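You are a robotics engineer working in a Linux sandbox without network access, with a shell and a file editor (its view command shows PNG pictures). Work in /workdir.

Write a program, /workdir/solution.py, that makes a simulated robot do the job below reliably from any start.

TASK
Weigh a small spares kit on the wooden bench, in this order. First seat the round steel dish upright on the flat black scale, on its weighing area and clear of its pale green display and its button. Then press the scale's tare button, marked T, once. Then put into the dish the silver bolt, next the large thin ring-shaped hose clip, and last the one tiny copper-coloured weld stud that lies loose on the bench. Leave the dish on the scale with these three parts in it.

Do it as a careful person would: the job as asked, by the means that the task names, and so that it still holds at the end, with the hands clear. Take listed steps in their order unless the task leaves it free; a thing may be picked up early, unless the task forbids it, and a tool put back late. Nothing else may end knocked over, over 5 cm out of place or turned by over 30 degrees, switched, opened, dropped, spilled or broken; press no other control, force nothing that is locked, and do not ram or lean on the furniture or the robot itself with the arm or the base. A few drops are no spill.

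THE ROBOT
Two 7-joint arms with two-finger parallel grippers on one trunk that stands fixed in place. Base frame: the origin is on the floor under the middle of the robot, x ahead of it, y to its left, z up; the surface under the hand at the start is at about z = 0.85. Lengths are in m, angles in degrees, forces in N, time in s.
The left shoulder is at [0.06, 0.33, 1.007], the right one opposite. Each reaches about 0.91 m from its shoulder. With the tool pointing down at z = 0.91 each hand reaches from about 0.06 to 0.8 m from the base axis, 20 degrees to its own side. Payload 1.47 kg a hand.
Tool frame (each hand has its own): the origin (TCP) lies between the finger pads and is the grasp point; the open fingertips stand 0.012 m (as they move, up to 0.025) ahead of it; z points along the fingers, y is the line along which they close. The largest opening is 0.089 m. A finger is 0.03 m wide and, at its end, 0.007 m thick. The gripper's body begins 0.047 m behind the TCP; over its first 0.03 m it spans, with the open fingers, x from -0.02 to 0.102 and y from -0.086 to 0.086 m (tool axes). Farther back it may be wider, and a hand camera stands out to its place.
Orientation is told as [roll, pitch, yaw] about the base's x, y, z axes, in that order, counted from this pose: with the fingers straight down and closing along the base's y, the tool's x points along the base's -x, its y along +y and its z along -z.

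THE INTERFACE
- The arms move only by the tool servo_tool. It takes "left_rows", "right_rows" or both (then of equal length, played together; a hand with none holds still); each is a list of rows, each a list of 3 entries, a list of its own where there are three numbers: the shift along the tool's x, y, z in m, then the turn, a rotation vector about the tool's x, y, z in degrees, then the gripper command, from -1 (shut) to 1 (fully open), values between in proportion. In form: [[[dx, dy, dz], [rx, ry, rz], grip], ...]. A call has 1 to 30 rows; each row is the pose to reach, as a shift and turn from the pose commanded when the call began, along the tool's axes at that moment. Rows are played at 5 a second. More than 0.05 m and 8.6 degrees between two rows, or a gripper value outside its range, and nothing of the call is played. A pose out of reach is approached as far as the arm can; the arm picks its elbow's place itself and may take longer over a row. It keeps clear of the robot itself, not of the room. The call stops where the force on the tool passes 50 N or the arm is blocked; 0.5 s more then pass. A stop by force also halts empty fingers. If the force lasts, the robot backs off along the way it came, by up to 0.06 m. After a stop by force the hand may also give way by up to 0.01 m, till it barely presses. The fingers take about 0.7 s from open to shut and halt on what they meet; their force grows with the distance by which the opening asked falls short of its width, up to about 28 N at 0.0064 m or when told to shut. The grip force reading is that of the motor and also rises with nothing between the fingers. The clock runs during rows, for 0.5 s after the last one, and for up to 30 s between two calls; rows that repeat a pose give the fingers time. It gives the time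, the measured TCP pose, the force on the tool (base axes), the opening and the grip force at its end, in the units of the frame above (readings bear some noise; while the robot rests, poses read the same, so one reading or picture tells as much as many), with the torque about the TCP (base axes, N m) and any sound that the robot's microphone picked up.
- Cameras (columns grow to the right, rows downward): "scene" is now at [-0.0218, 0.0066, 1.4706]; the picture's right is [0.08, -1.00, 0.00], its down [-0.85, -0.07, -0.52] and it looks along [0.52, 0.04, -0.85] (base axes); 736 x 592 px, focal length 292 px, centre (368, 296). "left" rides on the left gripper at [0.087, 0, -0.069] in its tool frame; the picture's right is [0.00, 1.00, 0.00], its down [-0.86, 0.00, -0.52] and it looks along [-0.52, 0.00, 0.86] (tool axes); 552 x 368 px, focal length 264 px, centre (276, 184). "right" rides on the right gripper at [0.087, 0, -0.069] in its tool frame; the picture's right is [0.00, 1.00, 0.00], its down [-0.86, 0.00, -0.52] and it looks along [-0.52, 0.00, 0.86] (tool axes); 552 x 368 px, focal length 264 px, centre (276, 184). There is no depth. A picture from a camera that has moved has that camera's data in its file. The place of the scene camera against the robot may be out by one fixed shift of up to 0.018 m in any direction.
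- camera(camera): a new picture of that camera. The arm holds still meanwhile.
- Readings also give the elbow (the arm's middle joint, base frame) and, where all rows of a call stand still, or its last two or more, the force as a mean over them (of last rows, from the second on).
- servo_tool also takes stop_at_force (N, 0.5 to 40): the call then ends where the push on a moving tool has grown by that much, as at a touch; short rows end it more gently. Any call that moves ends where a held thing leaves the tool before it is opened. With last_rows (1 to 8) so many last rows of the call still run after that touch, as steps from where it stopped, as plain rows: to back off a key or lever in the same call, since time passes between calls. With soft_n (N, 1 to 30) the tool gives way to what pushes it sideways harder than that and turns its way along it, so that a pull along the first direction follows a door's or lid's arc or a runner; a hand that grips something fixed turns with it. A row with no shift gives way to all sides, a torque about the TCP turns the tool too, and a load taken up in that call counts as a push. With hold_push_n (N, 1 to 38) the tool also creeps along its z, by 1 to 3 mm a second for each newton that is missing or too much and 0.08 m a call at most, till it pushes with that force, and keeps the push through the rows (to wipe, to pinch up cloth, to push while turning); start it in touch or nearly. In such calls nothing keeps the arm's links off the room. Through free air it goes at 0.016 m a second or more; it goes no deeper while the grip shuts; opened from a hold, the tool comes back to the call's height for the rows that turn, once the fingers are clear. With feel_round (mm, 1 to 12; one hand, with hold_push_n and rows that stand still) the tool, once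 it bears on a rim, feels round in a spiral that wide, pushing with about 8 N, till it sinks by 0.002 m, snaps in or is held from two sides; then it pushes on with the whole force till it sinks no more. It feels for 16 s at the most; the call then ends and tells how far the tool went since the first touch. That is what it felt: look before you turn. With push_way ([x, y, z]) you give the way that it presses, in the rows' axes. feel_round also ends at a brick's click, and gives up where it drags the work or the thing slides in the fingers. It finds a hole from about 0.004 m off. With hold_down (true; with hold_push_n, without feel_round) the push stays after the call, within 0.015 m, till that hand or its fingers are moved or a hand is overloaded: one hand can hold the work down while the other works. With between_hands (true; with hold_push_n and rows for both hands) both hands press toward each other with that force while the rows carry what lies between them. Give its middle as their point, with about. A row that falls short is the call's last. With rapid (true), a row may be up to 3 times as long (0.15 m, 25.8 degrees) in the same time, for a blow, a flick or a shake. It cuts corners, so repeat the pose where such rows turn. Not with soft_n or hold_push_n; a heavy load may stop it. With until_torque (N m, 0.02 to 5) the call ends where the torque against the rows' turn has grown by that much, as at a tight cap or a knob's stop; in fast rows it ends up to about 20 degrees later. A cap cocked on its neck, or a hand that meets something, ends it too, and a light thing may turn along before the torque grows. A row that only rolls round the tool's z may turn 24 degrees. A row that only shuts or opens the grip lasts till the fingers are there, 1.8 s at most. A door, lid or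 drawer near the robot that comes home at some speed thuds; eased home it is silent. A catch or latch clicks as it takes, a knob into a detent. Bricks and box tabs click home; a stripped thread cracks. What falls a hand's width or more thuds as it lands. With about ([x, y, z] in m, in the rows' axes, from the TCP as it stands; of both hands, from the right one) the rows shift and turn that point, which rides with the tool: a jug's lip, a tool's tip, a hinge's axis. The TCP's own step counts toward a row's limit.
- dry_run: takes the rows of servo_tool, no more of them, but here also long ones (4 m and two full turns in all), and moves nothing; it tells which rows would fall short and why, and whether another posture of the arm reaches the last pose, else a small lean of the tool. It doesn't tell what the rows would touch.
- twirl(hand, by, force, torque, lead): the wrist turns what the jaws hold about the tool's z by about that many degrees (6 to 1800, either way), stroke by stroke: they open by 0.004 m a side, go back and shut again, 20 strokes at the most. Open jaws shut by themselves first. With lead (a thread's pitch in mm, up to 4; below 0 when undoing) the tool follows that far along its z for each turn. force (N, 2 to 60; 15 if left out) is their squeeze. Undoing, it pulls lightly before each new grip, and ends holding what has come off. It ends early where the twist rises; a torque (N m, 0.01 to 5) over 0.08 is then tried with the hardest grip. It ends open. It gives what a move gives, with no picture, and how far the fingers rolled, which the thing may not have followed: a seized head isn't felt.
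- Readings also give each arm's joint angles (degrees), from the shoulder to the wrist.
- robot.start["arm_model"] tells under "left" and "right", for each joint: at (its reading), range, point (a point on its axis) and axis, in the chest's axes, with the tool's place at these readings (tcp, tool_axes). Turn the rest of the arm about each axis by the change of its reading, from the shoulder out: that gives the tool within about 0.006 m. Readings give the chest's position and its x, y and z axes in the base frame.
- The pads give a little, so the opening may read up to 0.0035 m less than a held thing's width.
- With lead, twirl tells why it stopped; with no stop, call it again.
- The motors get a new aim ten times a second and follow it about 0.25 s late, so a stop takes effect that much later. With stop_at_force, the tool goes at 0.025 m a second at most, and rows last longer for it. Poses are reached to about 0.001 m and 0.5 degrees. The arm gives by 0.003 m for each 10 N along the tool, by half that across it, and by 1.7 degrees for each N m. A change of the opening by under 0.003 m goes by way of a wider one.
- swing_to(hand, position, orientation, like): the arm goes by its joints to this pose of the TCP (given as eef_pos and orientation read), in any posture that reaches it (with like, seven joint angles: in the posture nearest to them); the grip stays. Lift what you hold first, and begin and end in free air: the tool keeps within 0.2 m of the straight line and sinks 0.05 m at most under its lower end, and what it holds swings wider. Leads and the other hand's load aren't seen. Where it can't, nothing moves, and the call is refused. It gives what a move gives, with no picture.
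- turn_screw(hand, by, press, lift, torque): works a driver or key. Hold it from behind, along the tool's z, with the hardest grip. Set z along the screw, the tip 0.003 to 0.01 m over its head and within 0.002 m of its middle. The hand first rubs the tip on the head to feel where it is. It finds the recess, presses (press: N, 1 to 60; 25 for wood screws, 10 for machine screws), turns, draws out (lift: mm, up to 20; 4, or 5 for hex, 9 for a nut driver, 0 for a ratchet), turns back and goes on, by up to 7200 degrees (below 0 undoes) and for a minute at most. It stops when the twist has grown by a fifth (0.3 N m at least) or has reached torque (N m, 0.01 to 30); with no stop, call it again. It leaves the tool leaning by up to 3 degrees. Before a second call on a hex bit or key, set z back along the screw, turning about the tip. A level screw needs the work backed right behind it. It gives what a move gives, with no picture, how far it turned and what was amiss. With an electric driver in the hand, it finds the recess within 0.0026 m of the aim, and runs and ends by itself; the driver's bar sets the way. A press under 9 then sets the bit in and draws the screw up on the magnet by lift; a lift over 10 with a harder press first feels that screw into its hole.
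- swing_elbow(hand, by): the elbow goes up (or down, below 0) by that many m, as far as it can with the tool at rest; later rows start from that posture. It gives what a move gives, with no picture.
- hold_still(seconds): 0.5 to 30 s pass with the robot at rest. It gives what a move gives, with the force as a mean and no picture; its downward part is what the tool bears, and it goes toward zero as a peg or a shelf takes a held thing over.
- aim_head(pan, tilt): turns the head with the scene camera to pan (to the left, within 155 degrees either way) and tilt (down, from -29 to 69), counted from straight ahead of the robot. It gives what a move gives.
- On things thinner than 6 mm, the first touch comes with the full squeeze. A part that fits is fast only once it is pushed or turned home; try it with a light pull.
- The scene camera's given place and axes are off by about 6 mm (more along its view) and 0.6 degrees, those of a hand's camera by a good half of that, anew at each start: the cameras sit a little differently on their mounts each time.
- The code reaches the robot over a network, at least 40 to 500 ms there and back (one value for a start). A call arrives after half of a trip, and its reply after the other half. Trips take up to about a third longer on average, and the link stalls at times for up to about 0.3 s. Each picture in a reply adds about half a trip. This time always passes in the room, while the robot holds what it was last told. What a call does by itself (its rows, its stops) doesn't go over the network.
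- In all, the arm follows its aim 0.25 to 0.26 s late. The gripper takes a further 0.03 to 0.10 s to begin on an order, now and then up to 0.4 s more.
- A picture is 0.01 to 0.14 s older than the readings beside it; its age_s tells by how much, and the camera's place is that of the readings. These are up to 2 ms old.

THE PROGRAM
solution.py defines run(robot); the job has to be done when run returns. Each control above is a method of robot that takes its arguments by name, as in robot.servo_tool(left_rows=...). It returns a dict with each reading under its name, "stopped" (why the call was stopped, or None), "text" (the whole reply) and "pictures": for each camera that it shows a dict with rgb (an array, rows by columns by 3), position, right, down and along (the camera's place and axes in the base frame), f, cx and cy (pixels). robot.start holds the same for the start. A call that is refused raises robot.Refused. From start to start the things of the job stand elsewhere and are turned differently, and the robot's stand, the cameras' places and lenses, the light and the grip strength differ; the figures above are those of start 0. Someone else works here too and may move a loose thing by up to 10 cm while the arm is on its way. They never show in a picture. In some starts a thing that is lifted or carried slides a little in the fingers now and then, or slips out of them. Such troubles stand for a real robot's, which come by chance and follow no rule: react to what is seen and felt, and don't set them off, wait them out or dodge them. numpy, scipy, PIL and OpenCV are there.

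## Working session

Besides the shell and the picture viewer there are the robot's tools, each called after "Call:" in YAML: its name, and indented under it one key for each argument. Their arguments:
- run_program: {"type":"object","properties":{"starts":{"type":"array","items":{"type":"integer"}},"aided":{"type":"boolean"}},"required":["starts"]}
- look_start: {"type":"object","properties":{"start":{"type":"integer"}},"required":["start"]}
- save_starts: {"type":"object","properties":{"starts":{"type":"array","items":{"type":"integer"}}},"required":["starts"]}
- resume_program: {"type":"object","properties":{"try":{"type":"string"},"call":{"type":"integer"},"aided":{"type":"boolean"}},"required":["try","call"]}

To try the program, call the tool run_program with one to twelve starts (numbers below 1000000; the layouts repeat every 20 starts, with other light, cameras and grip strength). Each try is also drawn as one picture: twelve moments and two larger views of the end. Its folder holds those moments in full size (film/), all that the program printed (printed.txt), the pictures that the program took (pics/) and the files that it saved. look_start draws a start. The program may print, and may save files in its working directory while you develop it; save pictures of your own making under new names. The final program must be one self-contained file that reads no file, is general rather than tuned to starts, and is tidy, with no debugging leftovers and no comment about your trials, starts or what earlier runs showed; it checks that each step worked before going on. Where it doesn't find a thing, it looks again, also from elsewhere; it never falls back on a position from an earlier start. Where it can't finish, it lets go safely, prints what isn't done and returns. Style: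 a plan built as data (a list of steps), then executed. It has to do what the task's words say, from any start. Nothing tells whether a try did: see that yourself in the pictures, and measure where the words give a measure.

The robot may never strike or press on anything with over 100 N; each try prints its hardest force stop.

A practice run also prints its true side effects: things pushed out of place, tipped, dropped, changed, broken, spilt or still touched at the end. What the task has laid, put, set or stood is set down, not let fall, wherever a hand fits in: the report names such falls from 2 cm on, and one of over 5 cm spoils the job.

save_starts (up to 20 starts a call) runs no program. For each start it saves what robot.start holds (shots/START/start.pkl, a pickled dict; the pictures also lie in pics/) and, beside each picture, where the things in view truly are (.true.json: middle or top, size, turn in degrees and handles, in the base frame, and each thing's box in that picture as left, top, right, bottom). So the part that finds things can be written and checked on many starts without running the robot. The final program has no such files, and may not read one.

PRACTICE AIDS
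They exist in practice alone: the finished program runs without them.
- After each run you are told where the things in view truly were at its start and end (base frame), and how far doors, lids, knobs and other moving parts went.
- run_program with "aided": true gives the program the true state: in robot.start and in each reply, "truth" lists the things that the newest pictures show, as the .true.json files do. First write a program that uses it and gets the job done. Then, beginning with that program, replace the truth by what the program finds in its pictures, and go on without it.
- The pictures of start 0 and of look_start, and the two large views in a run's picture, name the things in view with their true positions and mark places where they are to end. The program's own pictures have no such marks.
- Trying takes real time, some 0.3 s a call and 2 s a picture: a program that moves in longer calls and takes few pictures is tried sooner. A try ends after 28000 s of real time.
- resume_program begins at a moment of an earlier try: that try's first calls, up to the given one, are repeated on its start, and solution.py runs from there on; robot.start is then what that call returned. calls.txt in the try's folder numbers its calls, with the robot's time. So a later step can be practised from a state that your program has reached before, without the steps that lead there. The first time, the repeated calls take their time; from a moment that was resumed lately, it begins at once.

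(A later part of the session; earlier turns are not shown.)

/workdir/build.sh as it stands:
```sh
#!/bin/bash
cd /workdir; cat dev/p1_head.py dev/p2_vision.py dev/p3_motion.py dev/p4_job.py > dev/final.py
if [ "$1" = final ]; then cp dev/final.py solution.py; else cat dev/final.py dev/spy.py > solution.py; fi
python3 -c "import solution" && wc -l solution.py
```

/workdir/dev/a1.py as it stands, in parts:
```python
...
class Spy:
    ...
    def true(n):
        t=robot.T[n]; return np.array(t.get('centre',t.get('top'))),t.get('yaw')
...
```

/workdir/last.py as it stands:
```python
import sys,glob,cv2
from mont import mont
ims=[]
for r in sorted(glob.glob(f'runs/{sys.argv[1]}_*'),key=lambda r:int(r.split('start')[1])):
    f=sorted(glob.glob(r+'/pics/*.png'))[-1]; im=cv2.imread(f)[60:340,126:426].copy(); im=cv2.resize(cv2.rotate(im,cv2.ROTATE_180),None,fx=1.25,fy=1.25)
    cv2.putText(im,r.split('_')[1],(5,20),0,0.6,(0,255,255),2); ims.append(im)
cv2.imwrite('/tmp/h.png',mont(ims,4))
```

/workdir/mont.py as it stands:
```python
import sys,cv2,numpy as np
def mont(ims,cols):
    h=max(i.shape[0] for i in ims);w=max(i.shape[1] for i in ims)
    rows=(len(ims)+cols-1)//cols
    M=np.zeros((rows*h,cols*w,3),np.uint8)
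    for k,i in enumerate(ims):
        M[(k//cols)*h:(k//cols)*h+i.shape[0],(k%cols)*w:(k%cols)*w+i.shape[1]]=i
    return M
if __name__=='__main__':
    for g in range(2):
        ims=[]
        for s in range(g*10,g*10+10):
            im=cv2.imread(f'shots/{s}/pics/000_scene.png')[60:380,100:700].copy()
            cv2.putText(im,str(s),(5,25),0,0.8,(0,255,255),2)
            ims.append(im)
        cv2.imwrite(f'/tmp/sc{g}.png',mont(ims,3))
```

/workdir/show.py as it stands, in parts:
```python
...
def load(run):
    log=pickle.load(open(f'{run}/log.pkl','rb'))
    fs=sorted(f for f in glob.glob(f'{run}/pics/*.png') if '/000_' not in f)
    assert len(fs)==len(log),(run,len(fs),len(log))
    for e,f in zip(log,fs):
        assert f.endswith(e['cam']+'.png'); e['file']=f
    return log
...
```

```bash
cd /workdir; for r in runs/02[45]_*; do echo -n "${r: -3}: "; grep "SCALE" $r/out.txt | awk '{for(i=1;i<=NF;i++) if($i=="offset") printf "%s ", $(i+1)}' | sed 's/inf //g'; grep CAL $r/out.txt | tr -s ' ' | tr '\n' ' '; echo; done; python3 - <<'E'
import json,glob
f=sorted(glob.glob('/workdir/shots/0/pics/*scene*.true.json'))[0]
d=json.load(open(f))
for t in (d if isinstance(d,list) else d.get('things',d)):
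    if 'scale' in t['name'] or 'dish' in t['name']: print(t)
E
```

```text
200: 0.0048 0.0047 0.0046 0.0069 0.0046  SCALE [ 0.4439 -0.0402] 0.7 0 g offset inf None  CAL left [ 5.2 -1.6 0. ]  CAL right [ 2.2 -0.8 0. ]  SCALE [ 0.4415 -0.0416] -0.3 0 g offset inf None  SCALE [ 0.4384 -0.04 ] -0.1 300 g offset 0.0048 0.69  SCALE [ 0.4387 -0.041 ] 0.6 0 g offset 0.0047 0.85  SCALE [ 0.4395 -0.0419] 0.5 42 g offset 0.0046 0.85  SCALE [ 0.442 -0.0408] 0.1 60 g offset 0.0069 0.71  SCALE [ 0.4415 -0.0412] -0.2 62 g offset 0.0046 0.84 
201: 0.0021 0.0027 0.0024 0.0024 0.0027  SCALE [ 0.4935 -0.0855] 0.0 0 g offset inf None  CAL left [-2. -2.9 0. ]  CAL right [ 2.5 -1.5 0. ]  SCALE [ 0.4966 -0.0921] -0.2 0 g offset inf None  SCALE [ 0.4958 -0.0907] -0.9 300 g offset 0.0021 0.72  SCALE [ 0.4963 -0.0915] -0.1 0 g offset 0.0027 0.84  SCALE [ 0.496 -0.0923] -0.2 42 g offset 0.0024 0.86  SCALE [ 0.4962 -0.0908] -0.9 60 g offset 0.0024 0.7  SCALE [ 0.4963 -0.0914] -0.1 62 g offset 0.0027 0.85 
202: 0.0015 0.0027 0.0037 0.0017 0.0034 0.0037  SCALE [0.6127 0.0219] -0.7 0 g offset inf None  CAL left [-2.7 2.4 0. ]  CAL right [-0.2 -0. 0. ]  SCALE [0.6142 0.0247] -0.0 0 g offset inf None  SCALE [0.6148 0.0243] -0.0 300 g offset 0.0015 0.85  SCALE [0.6145 0.0245] -0.2 0 g offset 0.0027 0.92  SCALE [0.6141 0.0249] -0.0 42 g offset 0.0037 0.81  SCALE [0.6151 0.0243] -0.2 42 g offset 0.0017 0.84  SCALE [0.6143 0.0248] -0.8 60 g offset 0.0034 0.92  SCALE [0.6146 0.025 ] -0.1 62 g offset 0.0037 0.8 
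203: 0.0037 0.0021 0.0071 0.0074 0.0017 0.0069 0.0027  SCALE [ 0.5658 -0.0723] -0.0 0 g offset inf None  CAL right [2.5 2.3 0. ]  SCALE [ 0.5652 -0.0712] 0.4 0 g offset inf None  SCALE [ 0.5644 -0.0679] -1.2 300 g offset 0.0037 0.63  SCALE [ 0.5642 -0.07 ] 0.1 0 g offset 0.0021 0.67  SCALE [ 0.5647 -0.0712] 0.3 0 g offset 0.0071 0.68  SCALE [ 0.5648 -0.0681] -1.0 42 g offset 0.0074 0.63  SCALE [ 0.5636 -0.0695] 0.1 42 g offset 0.0017 0.67  SCALE [ 0.565 -0.0713] 0.3 60 g offset 0.0069 0.68  SCALE [ 0.5634 -0.0682] -0.7 62 g offset 0.0027 0.65 
204: 0.0022 0.0007 0.0098 0.0022 0.0007  SCALE [ 0.5102 -0.0914] -0.2 0 g offset inf None  CAL left [-1.5 2.1 0. ]  CAL right [-1.9 0.8 0. ]  SCALE [ 0.5138 -0.091 ] -0.2 0 g offset inf None  SCALE [ 0.514 -0.0919] -0.8 300 g offset 0.0022 0.78  SCALE [ 0.5144 -0.0907] -0.2 0 g offset 0.0007 0.89  SCALE [ 0.5121 -0.0907] 0.1 42 g offset 0.0098 0.77  SCALE [ 0.5143 -0.0919] -0.9 60 g offset 0.0022 0.78  SCALE [ 0.514 -0.0911] -0.3 62 g offset 0.0007 0.88 
205: 0.0017 0.0017 0.0024 0.0017 0.0017 0.0021  SCALE [ 0.4992 -0.1366] 0.3 0 g offset inf None  CAL right [-0.4 -2.9 0. ]  CAL left [-2.7 -4.1 0. ]  SCALE [ 0.4956 -0.1419] 0.2 0 g offset inf None  SCALE [ 0.4985 -0.1398] -0.7 300 g offset 0.0017 0.78  SCALE [ 0.4988 -0.1396] -0.0 0 g offset 0.0017 0.9  SCALE [ 0.4984 -0.1391] -0.2 42 g offset 0.0024 0.9  SCALE [ 0.4986 -0.1398] -0.6 42 g offset 0.0017 0.8  SCALE [ 0.4986 -0.1395] 0.3 60 g offset 0.0017 0.91  SCALE [ 0.4982 -0.1395] -0.2 62 g offset 0.0021 0.9 
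206: 0.0011 0.0017 0.0027 0.0 0.0024  SCALE [ 0.6163 -0.093 ] 0.3 0 g offset inf None  CAL right [1.6 1.1 0. ]  CAL left [-3.6 -2.2 0. ]  SCALE [ 0.615 -0.0914] 0.2 0 g offset inf None  SCALE [ 0.6147 -0.0917] 0.3 300 g offset 0.0011 0.77  SCALE [ 0.615 -0.0917] 0.2 0 g offset 0.0017 0.88  SCALE [ 0.6149 -0.0916] 0.4 42 g offset 0.0027 0.89  SCALE [ 0.6146 -0.0917] 0.2 60 g offset 0.0 0.77  SCALE [ 0.6146 -0.0913] 0.2 62 g offset 0.0024 0.88 
207: 0.0059 0.0038 0.0038 0.0059 0.0038 0.0038  SCALE [ 0.6176 -0.0491] 0.0 0 g offset inf None  CAL right [ 3.5 -0.7 0. ]  SCALE [ 0.6142 -0.0504] 0.1 0 g offset inf None  SCALE [ 0.6138 -0.0485] -0.6 300 g offset 0.0059 0.67  SCALE [ 0.6138 -0.0493] 0.0 0 g offset 0.0038 0.81  SCALE [ 0.6146 -0.0502] 0.4 0 g offset 0.0038 0.81  SCALE [ 0.6142 -0.0483] -0.6 42 g offset 0.0059 0.67  SCALE [ 0.6138 -0.0494] -0.0 60 g offset 0.0038 0.81  SCALE [ 0.6142 -0.0502] 0.4 62 g offset 0.0038 0.8 
208: 0.0034 0.0031 0.0015 0.0031 0.0024 0.0022 0.0031  SCALE [ 0.5217 -0.0873] 0.2 0 g offset inf None  CAL right [-0.9 -2.8 0. ]  CAL left [ 3. -1.9 0. ]  SCALE [ 0.5199 -0.0922] 0.2 0 g offset inf None  SCALE [ 0.5219 -0.09 ] -0.1 300 g offset 0.0034 0.78  SCALE [ 0.5222 -0.0902] 0.2 0 g offset 0.0031 0.87  SCALE [ 0.5198 -0.0927] 0.9 42 g offset 0.0015 0.89  SCALE [ 0.5216 -0.0898] -0.0 42 g offset 0.0031 0.78  SCALE [ 0.5221 -0.0901] 0.1 42 g offset 0.0024 0.87  SCALE [ 0.5221 -0.0905] 0.4 60 g offset 0.0022 0.87  SCALE [ 0.5214 -0.0899] -0.2 62 g offset 0.0031 0.78 
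209: 0.0038 0.0024 0.0044 0.0038 0.0017  SCALE [ 0.5179 -0.0378] -0.3 0 g offset inf None  CAL left [-0.1 -2.2 0. ]  CAL right [7. 3.6 0. ]  SCALE [ 0.5193 -0.0425] -0.4 0 g offset inf None  SCALE [ 0.5179 -0.0408] -0.3 300 g offset 0.0038 0.79  SCALE [ 0.5178 -0.04 ] -0.3 0 g offset 0.0024 0.9  SCALE [ 0.5192 -0.0428] -0.1 42 g offset 0.0044 0.71  SCALE [ 0.5193 -0.0398] -0.7 60 g offset 0.0038 0.66  SCALE [ 0.5189 -0.041 ] -0.1 62 g offset 0.0017 0.74 
210: 0.0038 0.0052 0.0052 0.0017 0.0015  SCALE [ 0.4442 -0.0945] 0.3 0 g offset inf None  CAL left [0.4 3.4 0. ]  CAL right [3.2 1. 0. ]  SCALE [ 0.4427 -0.0895] -0.5 0 g offset inf None  SCALE [ 0.444 -0.0917] -0.4 300 g offset 0.0038 0.75  SCALE [ 0.4447 -0.0911] 0.3 0 g offset 0.0052 0.88  SCALE [ 0.4442 -0.0904] 0.5 42 g offset 0.0052 0.88  SCALE [ 0.4429 -0.0892] -0.2 60 g offset 0.0017 0.78  SCALE [ 0.4428 -0.0893] -0.1 62 g offset 0.0015 0.88 
211: 0.0011 0.004 0.0011 0.0048 0.0059 0.005  SCALE [ 0.513 -0.0007] -0.4 0 g offset inf None  CAL left [-0.3 -1.3 0. ]  CAL right [ 0.4 -1.3 0. ]  SCALE [ 0.5146 -0.0018] -0.2 0 g offset inf None  SCALE [ 0.513 -0.002] -0.8 0 g offset inf 0.94  SCALE [ 0.5132 -0.0021] -0.1 300 g offset 0.0011 0.89  SCALE [ 0.5131 -0.0024] -0.3 0 g offset 0.004 0.86  SCALE [ 0.5133 -0.0023] -0.3 42 g offset 0.0011 0.77  SCALE [ 5.143e-01 -4.000e-04] -0.1 42 g offset 0.0048 0.78  SCALE [ 0.5147 -0.0019] 0.6 60 g offset 0.0059 0.79  SCALE [0.5143 0.0007] -0.5 62 g offset 0.005 0.67 
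212: 0.0017 0.0027 0.0017 0.0017 0.0037  SCALE [0.5583 0.0166] -0.6 0 g offset inf None  CAL left [-6.4 2.6 0. ]  CAL right [ 0.3 -0.5 0. ]  SCALE [0.5631 0.0166] -0.1 0 g offset inf None  SCALE [0.5648 0.0198] -0.4 300 g offset 0.0017 0.81  SCALE [0.5647 0.0196] -0.3 0 g offset 0.0027 0.87  SCALE [0.5644 0.0195] -0.0 42 g offset 0.0017 0.78  SCALE [0.5645 0.0193] -0.5 60 g offset 0.0017 0.8  SCALE [0.5629 0.0168] -0.3 62 g offset 0.0037 0.84 
213: 0.0037 0.003 0.0038 0.0031 0.0038  SCALE [ 0.407 -0.1429] 0.8 0 g offset inf None  CAL left [1.1 3.8 0. ]  CAL right [-0.1 1.4 0. ]  SCALE [ 0.408 -0.142] 0.5 0 g offset inf None  SCALE [ 0.407 -0.1406] -0.2 300 g offset 0.0037 0.69  SCALE [ 0.4076 -0.1414] 0.3 0 g offset 0.003 0.83  SCALE [ 0.4079 -0.1421] 0.5 42 g offset 0.0038 0.83  SCALE [ 0.4073 -0.1405] -0.2 60 g offset 0.0031 0.69  SCALE [ 0.4072 -0.1413] 0.4 62 g offset 0.0038 0.84 
214: 0.0048 0.0044 0.005 0.0024 0.0034 0.0048  SCALE [ 0.4391 -0.0376] 0.2 0 g offset inf None  CAL left [ 2.2 -0.9 0. ]  CAL right [-2.4 -2.4 0. ]  SCALE [ 0.4341 -0.04 ] -0.4 0 g offset inf None  SCALE [ 0.4361 -0.0384] -2.1 300 g offset 0.0048 0.76  SCALE [ 0.4371 -0.0387] 0.2 0 g offset 0.0044 0.9  SCALE [ 0.4342 -0.0402] -0.5 0 g offset 0.005 0.82  SCALE [ 0.4348 -0.0409] -0.5 42 g offset 0.0024 0.8  SCALE [ 0.4348 -0.0402] -0.2 60 g offset 0.0034 0.9  SCALE [ 0.4341 -0.0395] -0.5 62 g offset 0.0048 0.83 
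215: 0.0017 0.0017 0.0023 0.0024 0.0024  SCALE [ 0.5669 -0.1373] -0.4 0 g offset inf None  CAL right [3.5 0.2 0. ]  CAL left [1.1 0.1 0. ]  SCALE [ 0.5634 -0.1361] -0.3 0 g offset inf None  SCALE [ 0.5634 -0.1364] -0.7 300 g offset 0.0017 0.78  SCALE [ 0.5634 -0.136 ] -0.3 0 g offset 0.0017 0.89  SCALE [ 0.5631 -0.1361] -0.3 42 g offset 0.0023 0.89  SCALE [ 0.5637 -0.1362] -1.1 60 g offset 0.0024 0.78  SCALE [ 0.5634 -0.1363] -0.5 62 g offset 0.0024 0.87 
216: 0.0011 0.0047 0.0053 0.0011 0.0046  SCALE [ 0.5368 -0.0905] 0.2 0 g offset inf None  CAL right [ 2.9 -0.8 0. ]  CAL left [-4.2 0.1 0. ]  SCALE [ 0.5319 -0.0908] 0.6 0 g offset inf None  SCALE [ 0.5338 -0.0897] -1.0 300 g offset 0.0011 0.68  SCALE [ 0.5347 -0.0906] -0.0 0 g offset 0.0047 0.78  SCALE [ 0.5347 -0.0923] 0.3 42 g offset 0.0053 0.8  SCALE [ 0.5342 -0.0898] -1.0 60 g offset 0.0011 0.67  SCALE [ 0.5344 -0.0913] 0.1 62 g offset 0.0046 0.79 
217: 0.004 0.0038 0.0038 0.0024 0.0042  SCALE [ 0.4987 -0.0401] -0.2 0 g offset inf None  CAL left [0.6 2. 0. ]  CAL right [-1.1 2.8 0. ]  SCALE [ 0.4946 -0.041 ] -0.2 0 g offset inf None  SCALE [ 0.4973 -0.0381] -0.4 0 g offset inf 0.85  SCALE [ 0.4979 -0.039 ] -0.3 300 g offset 0.004 0.82  SCALE [ 0.4977 -0.0395] -0.0 0 g offset 0.0038 0.81  SCALE [ 0.4949 -0.0394] -0.6 42 g offset 0.0038 0.68  SCALE [ 0.4938 -0.0391] -0.3 60 g offset 0.0024 0.75  SCALE [ 0.4951 -0.0414] -0.9 62 g offset 0.0042 0.72 
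218: 0.0011 0.0024 0.0015 0.0017 0.0027  SCALE [ 0.4984 -0.0941] 0.0 0 g offset inf None  CAL left [0.2 2.6 0. ]  CAL right [-3.3 -0.1 0. ]  SCALE [ 0.4978 -0.0898] 0.1 0 g offset inf None  SCALE [ 0.4976 -0.0889] -0.5 0 g offset inf 0.94  SCALE [ 0.4975 -0.0888] -0.1 300 g offset 0.0011 0.88  SCALE [ 0.4975 -0.0898] 0.1 0 g offset 0.0024 0.86  SCALE [ 0.4976 -0.0888] -1.0 42 g offset 0.0015 0.78  SCALE [ 0.4975 -0.0891] -0.0 60 g offset 0.0017 0.88  SCALE [ 0.4976 -0.0897] -0.2 62 g offset 0.0027 0.87 
219: 0.0027 0.0022 0.0027 0.0027 0.0022  SCALE [ 0.4955 -0.0378] -0.0 0 g offset inf None  CAL left [-2.1 -0.9 0. ]  CAL right [0.9 1.6 0. ]  SCALE [ 0.496 -0.041] -0.2 0 g offset inf None  SCALE [ 0.4977 -0.0396] -0.4 300 g offset 0.0027 0.79  SCALE [ 0.4978 -0.0386] -0.2 0 g offset 0.0022 0.91  SCALE [ 0.4964 -0.0412] 0.3 42 g offset 0.0027 0.87  SCALE [ 0.4964 -0.0411] -0.1 60 g offset 0.0027 0.82  SCALE [ 0.4967 -0.0409] -0.1 62 g offset 0.0022 0.92 
222: 0.0011 0.0024 0.0017 0.0011 0.0017 0.0032  SCALE [0.6157 0.0261] -0.2 0 g offset inf None  CAL left [ 3. -2.2 0. ]  CAL right [-2.4 3. 0. ]  SCALE [0.613 0.0235] -0.2 0 g offset inf None  SCALE [0.6132 0.0235] -0.3 0 g offset inf 0.91  SCALE [0.613 0.0237] -0.7 300 g offset 0.0011 0.88  SCALE [0.6129 0.0235] -0.1 0 g offset 0.0024 0.77  SCALE [0.6133 0.0234] -0.1 0 g offset 0.0017 0.79  SCALE [0.6129 0.0236] -0.7 42 g offset 0.0011 0.88  SCALE [0.6129 0.0235] 0.1 60 g offset 0.0017 0.77  SCALE [0.6136 0.0229] -0.9 62 g offset 0.0032 0.74 
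225: 0.0048 0.0047 0.0059 0.0048 0.0047  SCALE [ 0.4933 -0.1409] -0.2 0 g offset inf None  CAL right [-2.8 0.4 0. ]  CAL left [2.5 0.8 0. ]  SCALE [ 0.4954 -0.1383] -0.1 0 g offset inf None  SCALE [ 0.4964 -0.1403] -1.1 300 g offset 0.0048 0.75  SCALE [ 0.4959 -0.1411] 0.4 0 g offset 0.0047 0.87  SCALE [ 0.4963 -0.1417] -0.5 42 g offset 0.0059 0.86  SCALE [ 0.4961 -0.1404] -1.3 60 g offset 0.0048 0.77  SCALE [ 0.4961 -0.1415] 0.4 62 g offset 0.0047 0.86 
228: 0.0069 0.0081 0.0054 0.0069 0.0084 0.0088 0.0071  SCALE [ 0.5203 -0.088 ] 0.1 0 g offset inf None  CAL left [-1.4 -1.6 0. ]  CAL right [-2.5 3.5 0. ]  SCALE [ 0.5203 -0.089 ] -0.0 0 g offset inf None  SCALE [ 0.5209 -0.0905] -0.6 300 g offset 0.0069 0.72  SCALE [ 0.5211 -0.0894] -0.2 0 g offset 0.0081 0.8  SCALE [ 0.5223 -0.0913] 0.1 42 g offset 0.0054 0.75  SCALE [ 0.5209 -0.0916] -0.6 42 g offset 0.0069 0.72  SCALE [ 0.5209 -0.0896] -0.1 47 g offset 0.0084 0.78  SCALE [ 0.5205 -0.0891] 0.1 60 g offset 0.0088 0.83  SCALE [ 0.5206 -0.0905] -0.8 62 g offset 0.0071 0.71 
231: 0.0007 0.0 0.0034 0.0011 0.0011  SCALE [ 0.5145 -0.0042] 0.3 0 g offset inf None  CAL left [0.6 1.9 0. ]  CAL right [-2.2 3.1 0. ]  SCALE [ 5.146e-01 -3.000e-04] -0.4 0 g offset inf None  SCALE [ 0.5134 -0.0024] -0.4 300 g offset 0.0007 0.78  SCALE [ 0.514 -0.0024] 0.4 0 g offset 0.0 0.87  SCALE [ 0.5139 -0.0036] 0.9 42 g offset 0.0034 0.83  SCALE [ 5.153e-01 -4.000e-04] -0.7 60 g offset 0.0011 0.79  SCALE [ 5.151e-01 -2.000e-04] -0.6 62 g offset 0.0011 0.89 
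{'name': 'steel parts dish', 'centre': [0.507, 0.18, 0.871], 'size': [0.15, 0.146, 0.042], 'yaw': -90.0, 'tilt': 0, 'foot_top_z': [0.85, 0.892], 'box': [289, 209, 346, 256]}
{'name': 'parts scale pan', 'top': [0.545, -0.04, 0.868], 'size': [0.146, 0.14], 'yaw': -90.0}
{'name': 'parts scale tare button', 'centre': [0.441, -0.095, 0.869], 'handles': [[0.441, -0.095, 0.871]], 'moves': 'slides', 'axis': [0.0, 0.0, -1.0], 'now': -0.0, 'shut_open': [0.0, 0.002], 'box': [418, 259, 425, 265]}
{'name': 'parts dish', 'top': [0.507, 0.18, 0.864], 'size': [0.094, 0.094], 'yaw': -90.0}
{'name': 'parts scale', 'centre': [0.527, -0.04, 0.859], 'size': [0.17, 0.22, 0.018], 'yaw': -90.0, 'tilt': 0, 'foot_top_z': [0.85, 0.868], 'box': [367, 206, 433, 271]}
```

```bash
cd /workdir; ./build.sh final; python3 - <<'E'
import ast,re,collections
src=open('solution.py').read(); t=ast.parse(src)
words=collections.Counter(re.findall(r'[A-Za-z_][A-Za-z_0-9]*',src))
names=set()
for n in ast.walk(t):
    if isinstance(n,(ast.FunctionDef,ast.ClassDef)): names.add(n.name)
    if isinstance(n,ast.Name) and isinstance(n.ctx,ast.Store): names.add(n.id)
    if isinstance(n,ast.Attribute) and isinstance(n.ctx,ast.Store): names.add(n.attr)
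    if isinstance(n,ast.alias): names.add((n.asname or n.name).split('.')[-1])
    if isinstance(n,ast.arg): names.add(n.arg)
print('once:',[n for n in names if words[n]<2])
# unused locals
for f in ast.walk(t):
    if isinstance(f,ast.FunctionDef):
        st={n.id for n in ast.walk(f) if isinstance(n,ast.Name) and isinstance(n.ctx,ast.Store)}|{a.arg for a in f.args.args}
        ld={n.id for n in ast.walk(f) if isinstance(n,ast.Name) and isinstance(n.ctx,ast.Load)}
        u=st-ld-{'_','self'}
        if u: print(f.name,u)
print(max(map(len,src.split('\n'))), 'open(' in src, 'truth' in src, re.findall(r'(?i)trial|debug|start \d|earlier run|todo',src))
E
grep -n "print(" solution.py; sed -n '/^def carry_out/,$p' solution.py
```

```text
1108 solution.py
once: []
120 False False []
1088:            print(f"{step.words}: {setback}")
1102:            print(f"Done: {to_do.pop(0).words}; the scale reads {cell.grams} g")
1104:        print(f"Stopped, as {setback}. Not done: {'; '.join(step.words for step in to_do)}")
def carry_out(cell, step):
    """Try a step until a look at the scale shows that it is done."""
    cell.grams_before = cell.grams
    for _ in range(TRIES):
        if step.is_done(cell, *step.arguments):
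            return
        try:
            step.act(cell, *step.arguments)
        except Setback as setback:
            print(f"{step.words}: {setback}")
            with suppress(Setback):
                cell.hand.withdraw()
        cell.inspect_scale()
    if not step.is_done(cell, *step.arguments):
        raise Setback(f"{TRIES} tries did not do it")


def run(robot):
    cell, to_do = Cell(robot), list(PLAN)
    try:
        cell.survey()
        while to_do:
            carry_out(cell, to_do[0])
            print(f"Done: {to_do.pop(0).words}; the scale reads {cell.grams} g")
    except Setback as setback:
        print(f"Stopped, as {setback}. Not done: {'; '.join(step.words for step in to_do)}")
    for hand in cell.hands:
        with suppress(Setback):
            hand.withdraw()
            hand.park()
```

Call:
run_program:
  starts: [500,501,502,503,504,505,506,507,508,509]

```text
start 500: the program ran to its end; ended at 267 s after 143 calls; force stops 0; side effects: none; picture: runs/026_start500/film.png
truly, at the start (base frame, m): steel parts dish middle [0.507, 0.18, 0.871], turned -90.0 degrees; parts scale pan top [0.545, -0.04, 0.868], turned -90.0 degrees; parts scale tare button middle [0.441, -0.095, 0.869], slid to -0.0 (shut 0.0, open 0.002); bolt middle [0.356, 0.231, 0.859], turned 45.0 degrees; parts dish top [0.507, 0.18, 0.864], turned -90.0 degrees; hose clip middle [0.358, -0.177, 0.856], turned 170.0 degrees; weld stud middle [0.425, -0.189, 0.853], turned -128.0 degrees; sample jug middle [0.557, 0.36, 0.922], turned -70.0 degrees; parts scale middle [0.527, -0.04, 0.859], turned -90.0 degrees; nut middle [0.667, 0.13, 0.854], turned -80.0 degrees; cross screwdriver middle [0.597, -0.24, 0.865], turned 2.0 degrees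; spanner middle [0.597, -0.19, 0.854], turned 0.0 degrees; washer middle [0.697, 0.18, 0.851], turned -90.0 degrees
truly, at the end (base frame, m): steel parts dish middle [0.544, -0.041, 0.889], turned -83.0 degrees; parts scale pan top [0.545, -0.04, 0.868], turned -90.0 degrees; parts scale tare button middle [0.441, -0.095, 0.869], slid to -0.0 (shut 0.0, open 0.002); bolt middle [0.514, -0.042, 0.891], turned 89.0 degrees; parts dish top [0.544, -0.041, 0.882], turned -83.0 degrees; hose clip middle [0.554, -0.033, 0.888], turned -112.0 degrees; sample jug middle [0.557, 0.36, 0.922], turned -70.0 degrees; marker pen middle [0.585, -0.54, 0.859], turned -87.0 degrees; cross screwdriver middle [0.597, -0.24, 0.865], turned 2.0 degrees; spare feed rail middle [0.727, -0.42, 0.861], turned -90.0 degrees; spanner middle [0.597, -0.19, 0.854], turned 0.0 degrees
truly, parts that move: parts scale tare button slides from 0 (shut) to 2 (open) mm: -0 at the start, -0 to -0 on the way, -0 at the end
seat the dish on the scale: the dish is not where it was seen
Done: seat the dish on the scale; the scale reads 300 g
Done: press the tare button; the scale reads 0 g
Done: put the bolt into the dish; the scale reads 42 g
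Done: put the hose clip into the dish; the scale reads 60 g
Done: put the weld stud into the dish; the scale reads 62 g
Done: leave the dish on the scale; the scale reads 62 g

start 501: the program ran to its end; ended at 245 s after 123 calls; force stops 0; side effects: none; picture: runs/026_start501/film.png
truly, at the start (base frame, m): steel parts dish middle [0.563, 0.13, 0.871], turned -90.0 degrees; parts scale pan top [0.601, -0.09, 0.868], turned -90.0 degrees; parts scale tare button middle [0.497, -0.145, 0.869], slid to -0.0 (shut 0.0, open 0.002); bolt middle [0.321, 0.088, 0.858], turned -177.0 degrees; parts dish top [0.563, 0.13, 0.864], turned -90.0 degrees; hose clip middle [0.434, 0.007, 0.856], turned 170.0 degrees; parts scale middle [0.583, -0.09, 0.859], turned -90.0 degrees; sample jug middle [0.613, 0.31, 0.922], turned -70.0 degrees; cross screwdriver middle [0.653, -0.29, 0.865], turned 2.0 degrees; spanner middle [0.653, -0.24, 0.854], turned 0.0 degrees; nut middle [0.723, 0.08, 0.854], turned -80.0 degrees
truly, at the end (base frame, m): steel parts dish middle [0.603, -0.09, 0.889], turned -92.0 degrees; parts scale pan top [0.601, -0.09, 0.868], turned -90.0 degrees; parts scale tare button middle [0.497, -0.145, 0.869], slid to -0.0 (shut 0.0, open 0.002); bolt middle [0.578, -0.092, 0.891], turned 87.0 degrees; parts dish top [0.603, -0.09, 0.882], turned -92.0 degrees; hose clip middle [0.618, -0.078, 0.888], turned -145.0 degrees; sample jug middle [0.613, 0.31, 0.922], turned -70.0 degrees; marker pen middle [0.585, -0.59, 0.859], turned -87.0 degrees; cross screwdriver middle [0.653, -0.29, 0.865], turned 2.0 degrees; spanner middle [0.653, -0.24, 0.854], turned 0.0 degrees
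truly, parts that move: parts scale tare button slides from 0 (shut) to 2 (open) mm: -0 at the start, -0 to -0 on the way, -0 at the end
Done: seat the dish on the scale; the scale reads 300 g
Done: press the tare button; the scale reads 0 g
Done: put the bolt into the dish; the scale reads 42 g
Done: put the hose clip into the dish; the scale reads 60 g
Done: put the weld stud into the dish; the scale reads 62 g
Done: leave the dish on the scale; the scale reads 62 g

start 502: the program ran to its end; ended at 372 s after 186 calls; force stops 0; side effects: none; picture: runs/026_start502/film.png
truly, at the start (base frame, m): steel parts dish middle [0.68, 0.243, 0.871], turned -90.0 degrees; parts scale pan top [0.718, 0.023, 0.868], turned -90.0 degrees; parts scale tare button middle [0.614, -0.032, 0.869], slid to -0.0 (shut 0.0, open 0.002); bolt middle [0.426, 0.32, 0.859], turned 117.0 degrees; parts dish top [0.68, 0.243, 0.864], turned -90.0 degrees; hose clip middle [0.412, 0.145, 0.856], turned -49.0 degrees; parts scale middle [0.7, 0.023, 0.859], turned -90.0 degrees; cross screwdriver middle [0.77, -0.177, 0.865], turned 2.0 degrees
truly, at the end (base frame, m): steel parts dish middle [0.72, 0.025, 0.889], turned -94.0 degrees; parts scale pan top [0.718, 0.023, 0.868], turned -90.0 degrees; parts scale tare button middle [0.614, -0.032, 0.869], slid to -0.0 (shut 0.0, open 0.002); bolt middle [0.692, 0.023, 0.89], turned 92.0 degrees; parts dish top [0.72, 0.025, 0.882], turned -94.0 degrees; hose clip middle [0.734, 0.034, 0.888], turned -90.0 degrees; marker pen middle [0.635, -0.54, 0.859], turned -87.0 degrees; sample jug middle [0.73, 0.423, 0.922], turned -70.0 degrees
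truly, parts that move: parts scale tare button slides from 0 (shut) to 2 (open) mm: -0 at the start, -0 to -0 on the way, -0 at the end
Done: seat the dish on the scale; the scale reads 300 g
Done: press the tare button; the scale reads 0 g
put the bolt into the dish: the bolt is not where it was seen
put the bolt into the dish: it slipped out of the fingers
Done: put the bolt into the dish; the scale reads 42 g
Done: put the hose clip into the dish; the scale reads 60 g
Done: put the weld stud into the dish; the scale reads 62 g
Done: leave the dish on the scale; the scale reads 62 g

start 503: the program ran to its end; ended at 276 s after 137 calls; force stops 0; side effects: none; picture: runs/026_start503/film.png
truly, at the start (base frame, m): steel parts dish middle [0.63, 0.125, 0.871], turned 15.0 degrees; parts scale pan top [0.668, -0.069, 0.868], turned -90.0 degrees; parts scale tare button middle [0.564, -0.124, 0.869], slid to -0.0 (shut 0.0, open 0.002); bolt middle [0.476, 0.146, 0.859], turned -101.0 degrees; parts dish top [0.63, 0.125, 0.864], turned 15.0 degrees; hose clip middle [0.408, -0.139, 0.856], turned -53.0 degrees; weld stud middle [0.374, -0.344, 0.853], turned 67.0 degrees; parts scale middle [0.65, -0.069, 0.859], turned -90.0 degrees; sample jug middle [0.68, 0.33, 0.922], turned -70.0 degrees
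truly, at the end (base frame, m): steel parts dish middle [0.668, -0.068, 0.889], turned 15.0 degrees; parts scale pan top [0.668, -0.069, 0.868], turned -90.0 degrees; parts scale tare button middle [0.564, -0.124, 0.869], slid to -0.0 (shut 0.0, open 0.002); bolt middle [0.644, -0.069, 0.891], turned -91.0 degrees; parts dish top [0.668, -0.068, 0.882], turned 15.0 degrees; hose clip middle [0.691, -0.061, 0.888], turned 65.0 degrees; sample jug middle [0.68, 0.33, 0.922], turned -70.0 degrees; marker pen middle [0.585, -0.64, 0.859], turned -87.0 degrees; cross screwdriver middle [0.72, -0.269, 0.865], turned 2.0 degrees
truly, parts that move: parts scale tare button slides from 0 (shut) to 2 (open) mm: -0 at the start, -0 to -0 on the way, -0 at the end; degreaser spray trigger turns from 0 (shut) to 20 (open) degrees: -0 at the start, -0 to -0 on the way, -0 at the end
Done: seat the dish on the scale; the scale reads 300 g
Done: press the tare button; the scale reads 0 g
Done: put the bolt into the dish; the scale reads 42 g
Done: put the hose clip into the dish; the scale reads 60 g
Done: put the weld stud into the dish; the scale reads 62 g
Done: leave the dish on the scale; the scale reads 62 g

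start 504: the program ran to its end; ended at 306 s after 154 calls; force stops 0; side effects: none; picture: runs/026_start504/film.png
truly, at the start (base frame, m): steel parts dish middle [0.579, 0.13, 0.871], turned -90.0 degrees; parts scale pan top [0.617, -0.09, 0.868], turned -90.0 degrees; parts scale tare button middle [0.513, -0.145, 0.869], slid to -0.0 (shut 0.0, open 0.002); bolt middle [0.452, 0.18, 0.859], turned 11.0 degrees; parts dish top [0.579, 0.13, 0.864], turned -90.0 degrees; hose clip middle [0.348, 0.004, 0.856], turned 58.0 degrees; weld stud middle [0.464, -0.057, 0.853], turned 62.0 degrees; sample jug middle [0.629, 0.31, 0.922], turned -70.0 degrees; parts scale middle [0.599, -0.09, 0.859], turned -90.0 degrees
truly, at the end (base frame, m): steel parts dish middle [0.617, -0.089, 0.889], turned -89.0 degrees; parts scale pan top [0.617, -0.09, 0.868], turned -90.0 degrees; parts scale tare button middle [0.513, -0.145, 0.869], slid to -0.0 (shut 0.0, open 0.002); bolt middle [0.591, -0.091, 0.891], turned 87.0 degrees; parts dish top [0.617, -0.089, 0.882], turned -89.0 degrees; hose clip middle [0.636, -0.08, 0.888], turned 62.0 degrees; sample jug middle [0.629, 0.31, 0.922], turned -70.0 degrees; marker pen middle [0.585, -0.59, 0.859], turned -87.0 degrees; cross screwdriver middle [0.669, -0.29, 0.865], turned 2.0 degrees; spanner middle [0.669, -0.24, 0.854], turned 0.0 degrees
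truly, parts that move: parts scale tare button slides from 0 (shut) to 2 (open) mm: -0 at the start, -0 to -0 on the way, -0 at the end
Done: seat the dish on the scale; the scale reads 300 g
Done: press the tare button; the scale reads 0 g
Done: put the bolt into the dish; the scale reads 42 g
put the hose clip into the dish: the hose clip is not where it was seen
Done: put the hose clip into the dish; the scale reads 60 g
Done: put the weld stud into the dish; the scale reads 62 g
Done: leave the dish on the scale; the scale reads 62 g

start 505: the program ran to its end; ended at 280 s after 149 calls; force stops 0; side effects: none; picture: runs/026_start505/film.png
truly, at the start (base frame, m): steel parts dish middle [0.521, 0.051, 0.871], turned -102.0 degrees; parts scale pan top [0.601, -0.14, 0.868], turned -90.0 degrees; parts scale tare button middle [0.497, -0.195, 0.869], slid to -0.0 (shut 0.0, open 0.002); bolt middle [0.411, -0.133, 0.859], turned -4.0 degrees; parts dish top [0.521, 0.051, 0.864], turned -102.0 degrees; hose clip middle [0.393, -0.228, 0.856], turned -75.0 degrees; weld stud middle [0.45, -0.217, 0.853], turned -148.0 degrees; sample jug middle [0.613, 0.26, 0.922], turned -70.0 degrees; parts scale middle [0.583, -0.14, 0.859], turned -90.0 degrees; cross screwdriver middle [0.653, -0.34, 0.865], turned 2.0 degrees; spanner middle [0.653, -0.29, 0.854], turned 0.0 degrees; nut middle [0.723, 0.03, 0.854], turned -80.0 degrees
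truly, at the end (base frame, m): steel parts dish middle [0.602, -0.14, 0.889], turned -97.0 degrees; parts scale pan top [0.601, -0.14, 0.868], turned -90.0 degrees; parts scale tare button middle [0.497, -0.195, 0.869], slid to -0.0 (shut 0.0, open 0.002); bolt middle [0.58, -0.148, 0.891], turned 87.0 degrees; parts dish top [0.602, -0.14, 0.882], turned -97.0 degrees; hose clip middle [0.625, -0.14, 0.888], turned 71.0 degrees; sample jug middle [0.613, 0.26, 0.922], turned -70.0 degrees; cross screwdriver middle [0.653, -0.34, 0.865], turned 2.0 degrees; marker pen middle [0.635, -0.64, 0.859], turned -87.0 degrees; spanner middle [0.653, -0.29, 0.854], turned 0.0 degrees; parts scale middle [0.583, -0.14, 0.859], turned -90.0 degrees
truly, parts that move: parts scale tare button slides from 0 (shut) to 2 (open) mm: -0 at the start, -0 to -0 on the way, -0 at the end; degreaser spray trigger turns from 0 (shut) to 20 (open) degrees: -0 at the start, -0 to -0 on the way, -0 at the end
seat the dish on the scale: the dish is not where it was seen
Done: seat the dish on the scale; the scale reads 300 g
Done: press the tare button; the scale reads 0 g
put the bolt into the dish: the bolt is not where it was seen
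Done: put the bolt into the dish; the scale reads 42 g
Done: put the hose clip into the dish; the scale reads 60 g
Done: put the weld stud into the dish; the scale reads 62 g
Done: leave the dish on the scale; the scale reads 62 g

start 506: the program ran to its end; ended at 331 s after 174 calls; force stops 0; side effects: none; picture: runs/026_start506/film.png
truly, at the start (base frame, m): steel parts dish middle [0.539, 0.24, 0.871], turned -11.0 degrees; parts scale pan top [0.718, -0.092, 0.868], turned -90.0 degrees; parts scale tare button middle [0.614, -0.147, 0.869], slid to -0.0 (shut 0.0, open 0.002); bolt middle [0.494, -0.085, 0.859], turned -21.0 degrees; parts dish top [0.539, 0.24, 0.864], turned -11.0 degrees; hose clip middle [0.584, 0.045, 0.856], turned 85.0 degrees; parts scale middle [0.7, -0.092, 0.859], turned -90.0 degrees
truly, at the end (base frame, m): steel parts dish middle [0.719, -0.092, 0.889], turned -13.0 degrees; parts scale pan top [0.718, -0.092, 0.868], turned -90.0 degrees; bolt middle [0.688, -0.09, 0.891], turned -92.0 degrees; parts dish top [0.719, -0.092, 0.882], turned -13.0 degrees; hose clip middle [0.738, -0.086, 0.888], turned 63.0 degrees; marker pen middle [0.635, -0.64, 0.859], turned -87.0 degrees; sample jug middle [0.73, 0.308, 0.922], turned -70.0 degrees
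truly, parts that move: parts scale tare button slides from 0 (shut) to 2 (open) mm: -0 at the start, -0 to -0 on the way, -0 at the end; degreaser spray trigger turns from 0 (shut) to 20 (open) degrees: -0 at the start, -0 to -0 on the way, -0 at the end
Done: seat the dish on the scale; the scale reads 300 g
Done: press the tare button; the scale reads 0 g
put the bolt into the dish: it slipped out of the fingers
put the bolt into the dish: the bolt is not where it was seen
Done: put the bolt into the dish; the scale reads 42 g
Done: put the hose clip into the dish; the scale reads 60 g
Done: put the weld stud into the dish; the scale reads 62 g
Done: leave the dish on the scale; the scale reads 62 g

start 507: the program ran to its end; ended at 300 s after 155 calls; force stops 0; side effects: none; picture: runs/026_start507/film.png
truly, at the start (base frame, m): steel parts dish middle [0.63, 0.145, 0.871], turned -100.0 degrees; parts scale pan top [0.718, -0.048, 0.868], turned -90.0 degrees; parts scale tare button middle [0.614, -0.103, 0.869], slid to -0.0 (shut 0.0, open 0.002); bolt middle [0.376, 0.262, 0.859], turned 146.0 degrees; parts dish top [0.63, 0.145, 0.864], turned -100.0 degrees; hose clip middle [0.64, -0.193, 0.856], turned -93.0 degrees
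truly, at the end (base frame, m): steel parts dish middle [0.72, -0.047, 0.889], turned -100.0 degrees; parts scale pan top [0.718, -0.048, 0.868], turned -90.0 degrees; parts scale tare button middle [0.614, -0.103, 0.869], slid to -0.0 (shut 0.0, open 0.002); bolt middle [0.695, -0.045, 0.889], turned 83.0 degrees; parts dish top [0.72, -0.047, 0.882], turned -100.0 degrees; hose clip middle [0.739, -0.039, 0.888], turned 64.0 degrees; marker pen middle [0.635, -0.59, 0.859], turned -87.0 degrees
truly, parts that move: parts scale tare button slides from 0 (shut) to 2 (open) mm: -0 at the start, -0 to -0 on the way, -0 at the end; degreaser spray trigger turns from 0 (shut) to 20 (open) degrees: -0 at the start, -0 to -0 on the way, -0 at the end
Done: seat the dish on the scale; the scale reads 300 g
Done: press the tare button; the scale reads 0 g
put the bolt into the dish: it slipped out of the fingers
put the bolt into the dish: it slipped out of the fingers
Done: put the bolt into the dish; the scale reads 42 g
Done: put the hose clip into the dish; the scale reads 60 g
Done: put the weld stud into the dish; the scale reads 62 g
Done: leave the dish on the scale; the scale reads 62 g

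start 508: the program ran to its end; ended at 298 s after 153 calls; force stops 0; side effects: none; picture: runs/026_start508/film.png
truly, at the start (base frame, m): steel parts dish middle [0.587, 0.13, 0.871], turned -90.0 degrees; parts scale pan top [0.625, -0.09, 0.868], turned -90.0 degrees; parts scale tare button middle [0.521, -0.145, 0.869], slid to -0.0 (shut 0.0, open 0.002); bolt middle [0.463, 0.191, 0.859], turned 112.0 degrees; parts dish top [0.587, 0.13, 0.864], turned -90.0 degrees; hose clip middle [0.386, 0.119, 0.856], turned 35.0 degrees; parts scale middle [0.607, -0.09, 0.859], turned -90.0 degrees; sample jug middle [0.637, 0.31, 0.922], turned -70.0 degrees; spanner middle [0.677, -0.24, 0.854], turned 0.0 degrees; cross screwdriver middle [0.677, -0.29, 0.865], turned 2.0 degrees
truly, at the end (base frame, m): steel parts dish middle [0.628, -0.091, 0.889], turned -90.0 degrees; parts scale pan top [0.625, -0.09, 0.868], turned -90.0 degrees; parts scale tare button middle [0.521, -0.145, 0.869], slid to -0.0 (shut 0.0, open 0.002); bolt middle [0.604, -0.092, 0.891], turned 88.0 degrees; parts dish top [0.628, -0.091, 0.882], turned -90.0 degrees; hose clip middle [0.652, -0.087, 0.888], turned 59.0 degrees; sample jug middle [0.637, 0.31, 0.922], turned -70.0 degrees; marker pen middle [0.585, -0.59, 0.859], turned -87.0 degrees; cross screwdriver middle [0.677, -0.29, 0.865], turned 2.0 degrees; spanner middle [0.677, -0.24, 0.854], turned 0.0 degrees
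truly, parts that move: parts scale tare button slides from 0 (shut) to 2 (open) mm: -0 at the start, -0 to -0 on the way, -0 at the end
Done: seat the dish on the scale; the scale reads 300 g
Done: press the tare button; the scale reads 0 g
Done: put the bolt into the dish; the scale reads 42 g
put the hose clip into the dish: the hose clip is not where it was seen
Done: put the hose clip into the dish; the scale reads 60 g
Done: put the weld stud into the dish; the scale reads 62 g
Done: leave the dish on the scale; the scale reads 62 g

start 509: the program ran to its end; ended at 283 s after 138 calls; force stops 0; side effects: none; picture: runs/026_start509/film.png
truly, at the start (base frame, m): steel parts dish middle [0.621, 0.15, 0.871], turned 4.0 degrees; parts scale pan top [0.623, -0.04, 0.868], turned -90.0 degrees; parts scale tare button middle [0.519, -0.095, 0.869], slid to -0.0 (shut 0.0, open 0.002); bolt middle [0.368, 0.103, 0.859], turned 39.0 degrees; parts dish top [0.621, 0.15, 0.864], turned 4.0 degrees; hose clip middle [0.477, -0.213, 0.856], turned -166.0 degrees; weld stud middle [0.455, 0.081, 0.853], turned 178.0 degrees; parts scale middle [0.605, -0.04, 0.859], turned -90.0 degrees; cross screwdriver middle [0.675, -0.24, 0.865], turned 2.0 degrees; spanner middle [0.675, -0.19, 0.854], turned 0.0 degrees; sample jug middle [0.635, 0.36, 0.922], turned -70.0 degrees
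truly, at the end (base frame, m): steel parts dish middle [0.622, -0.042, 0.889], turned 3.0 degrees; parts scale pan top [0.623, -0.04, 0.868], turned -90.0 degrees; parts scale tare button middle [0.519, -0.095, 0.869], slid to -0.0 (shut 0.0, open 0.002); bolt middle [0.593, -0.045, 0.891], turned 89.0 degrees; parts dish top [0.622, -0.042, 0.882], turned 3.0 degrees; hose clip middle [0.632, -0.036, 0.888], turned -110.0 degrees; sample jug middle [0.635, 0.36, 0.922], turned -70.0 degrees; marker pen middle [0.585, -0.54, 0.859], turned -87.0 degrees; cross screwdriver middle [0.675, -0.24, 0.865], turned 2.0 degrees; spanner middle [0.675, -0.19, 0.854], turned 0.0 degrees
truly, parts that move: parts scale tare button slides from 0 (shut) to 2 (open) mm: -0 at the start, -0 to -0 on the way, -0 at the end; degreaser spray trigger turns from 0 (shut) to 20 (open) degrees: -0 at the start, -0 to -0 on the way, -0 at the end
Done: seat the dish on the scale; the scale reads 300 g
Done: press the tare button; the scale reads 0 g
Done: put the bolt into the dish; the scale reads 42 g
Done: put the hose clip into the dish; the scale reads 60 g
Done: put the weld stud into the dish; the scale reads 62 g
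Done: leave the dish on the scale; the scale reads 62 g
```

```bash
cd /workdir; python3 last.py 026
```

```text
(no output)
```

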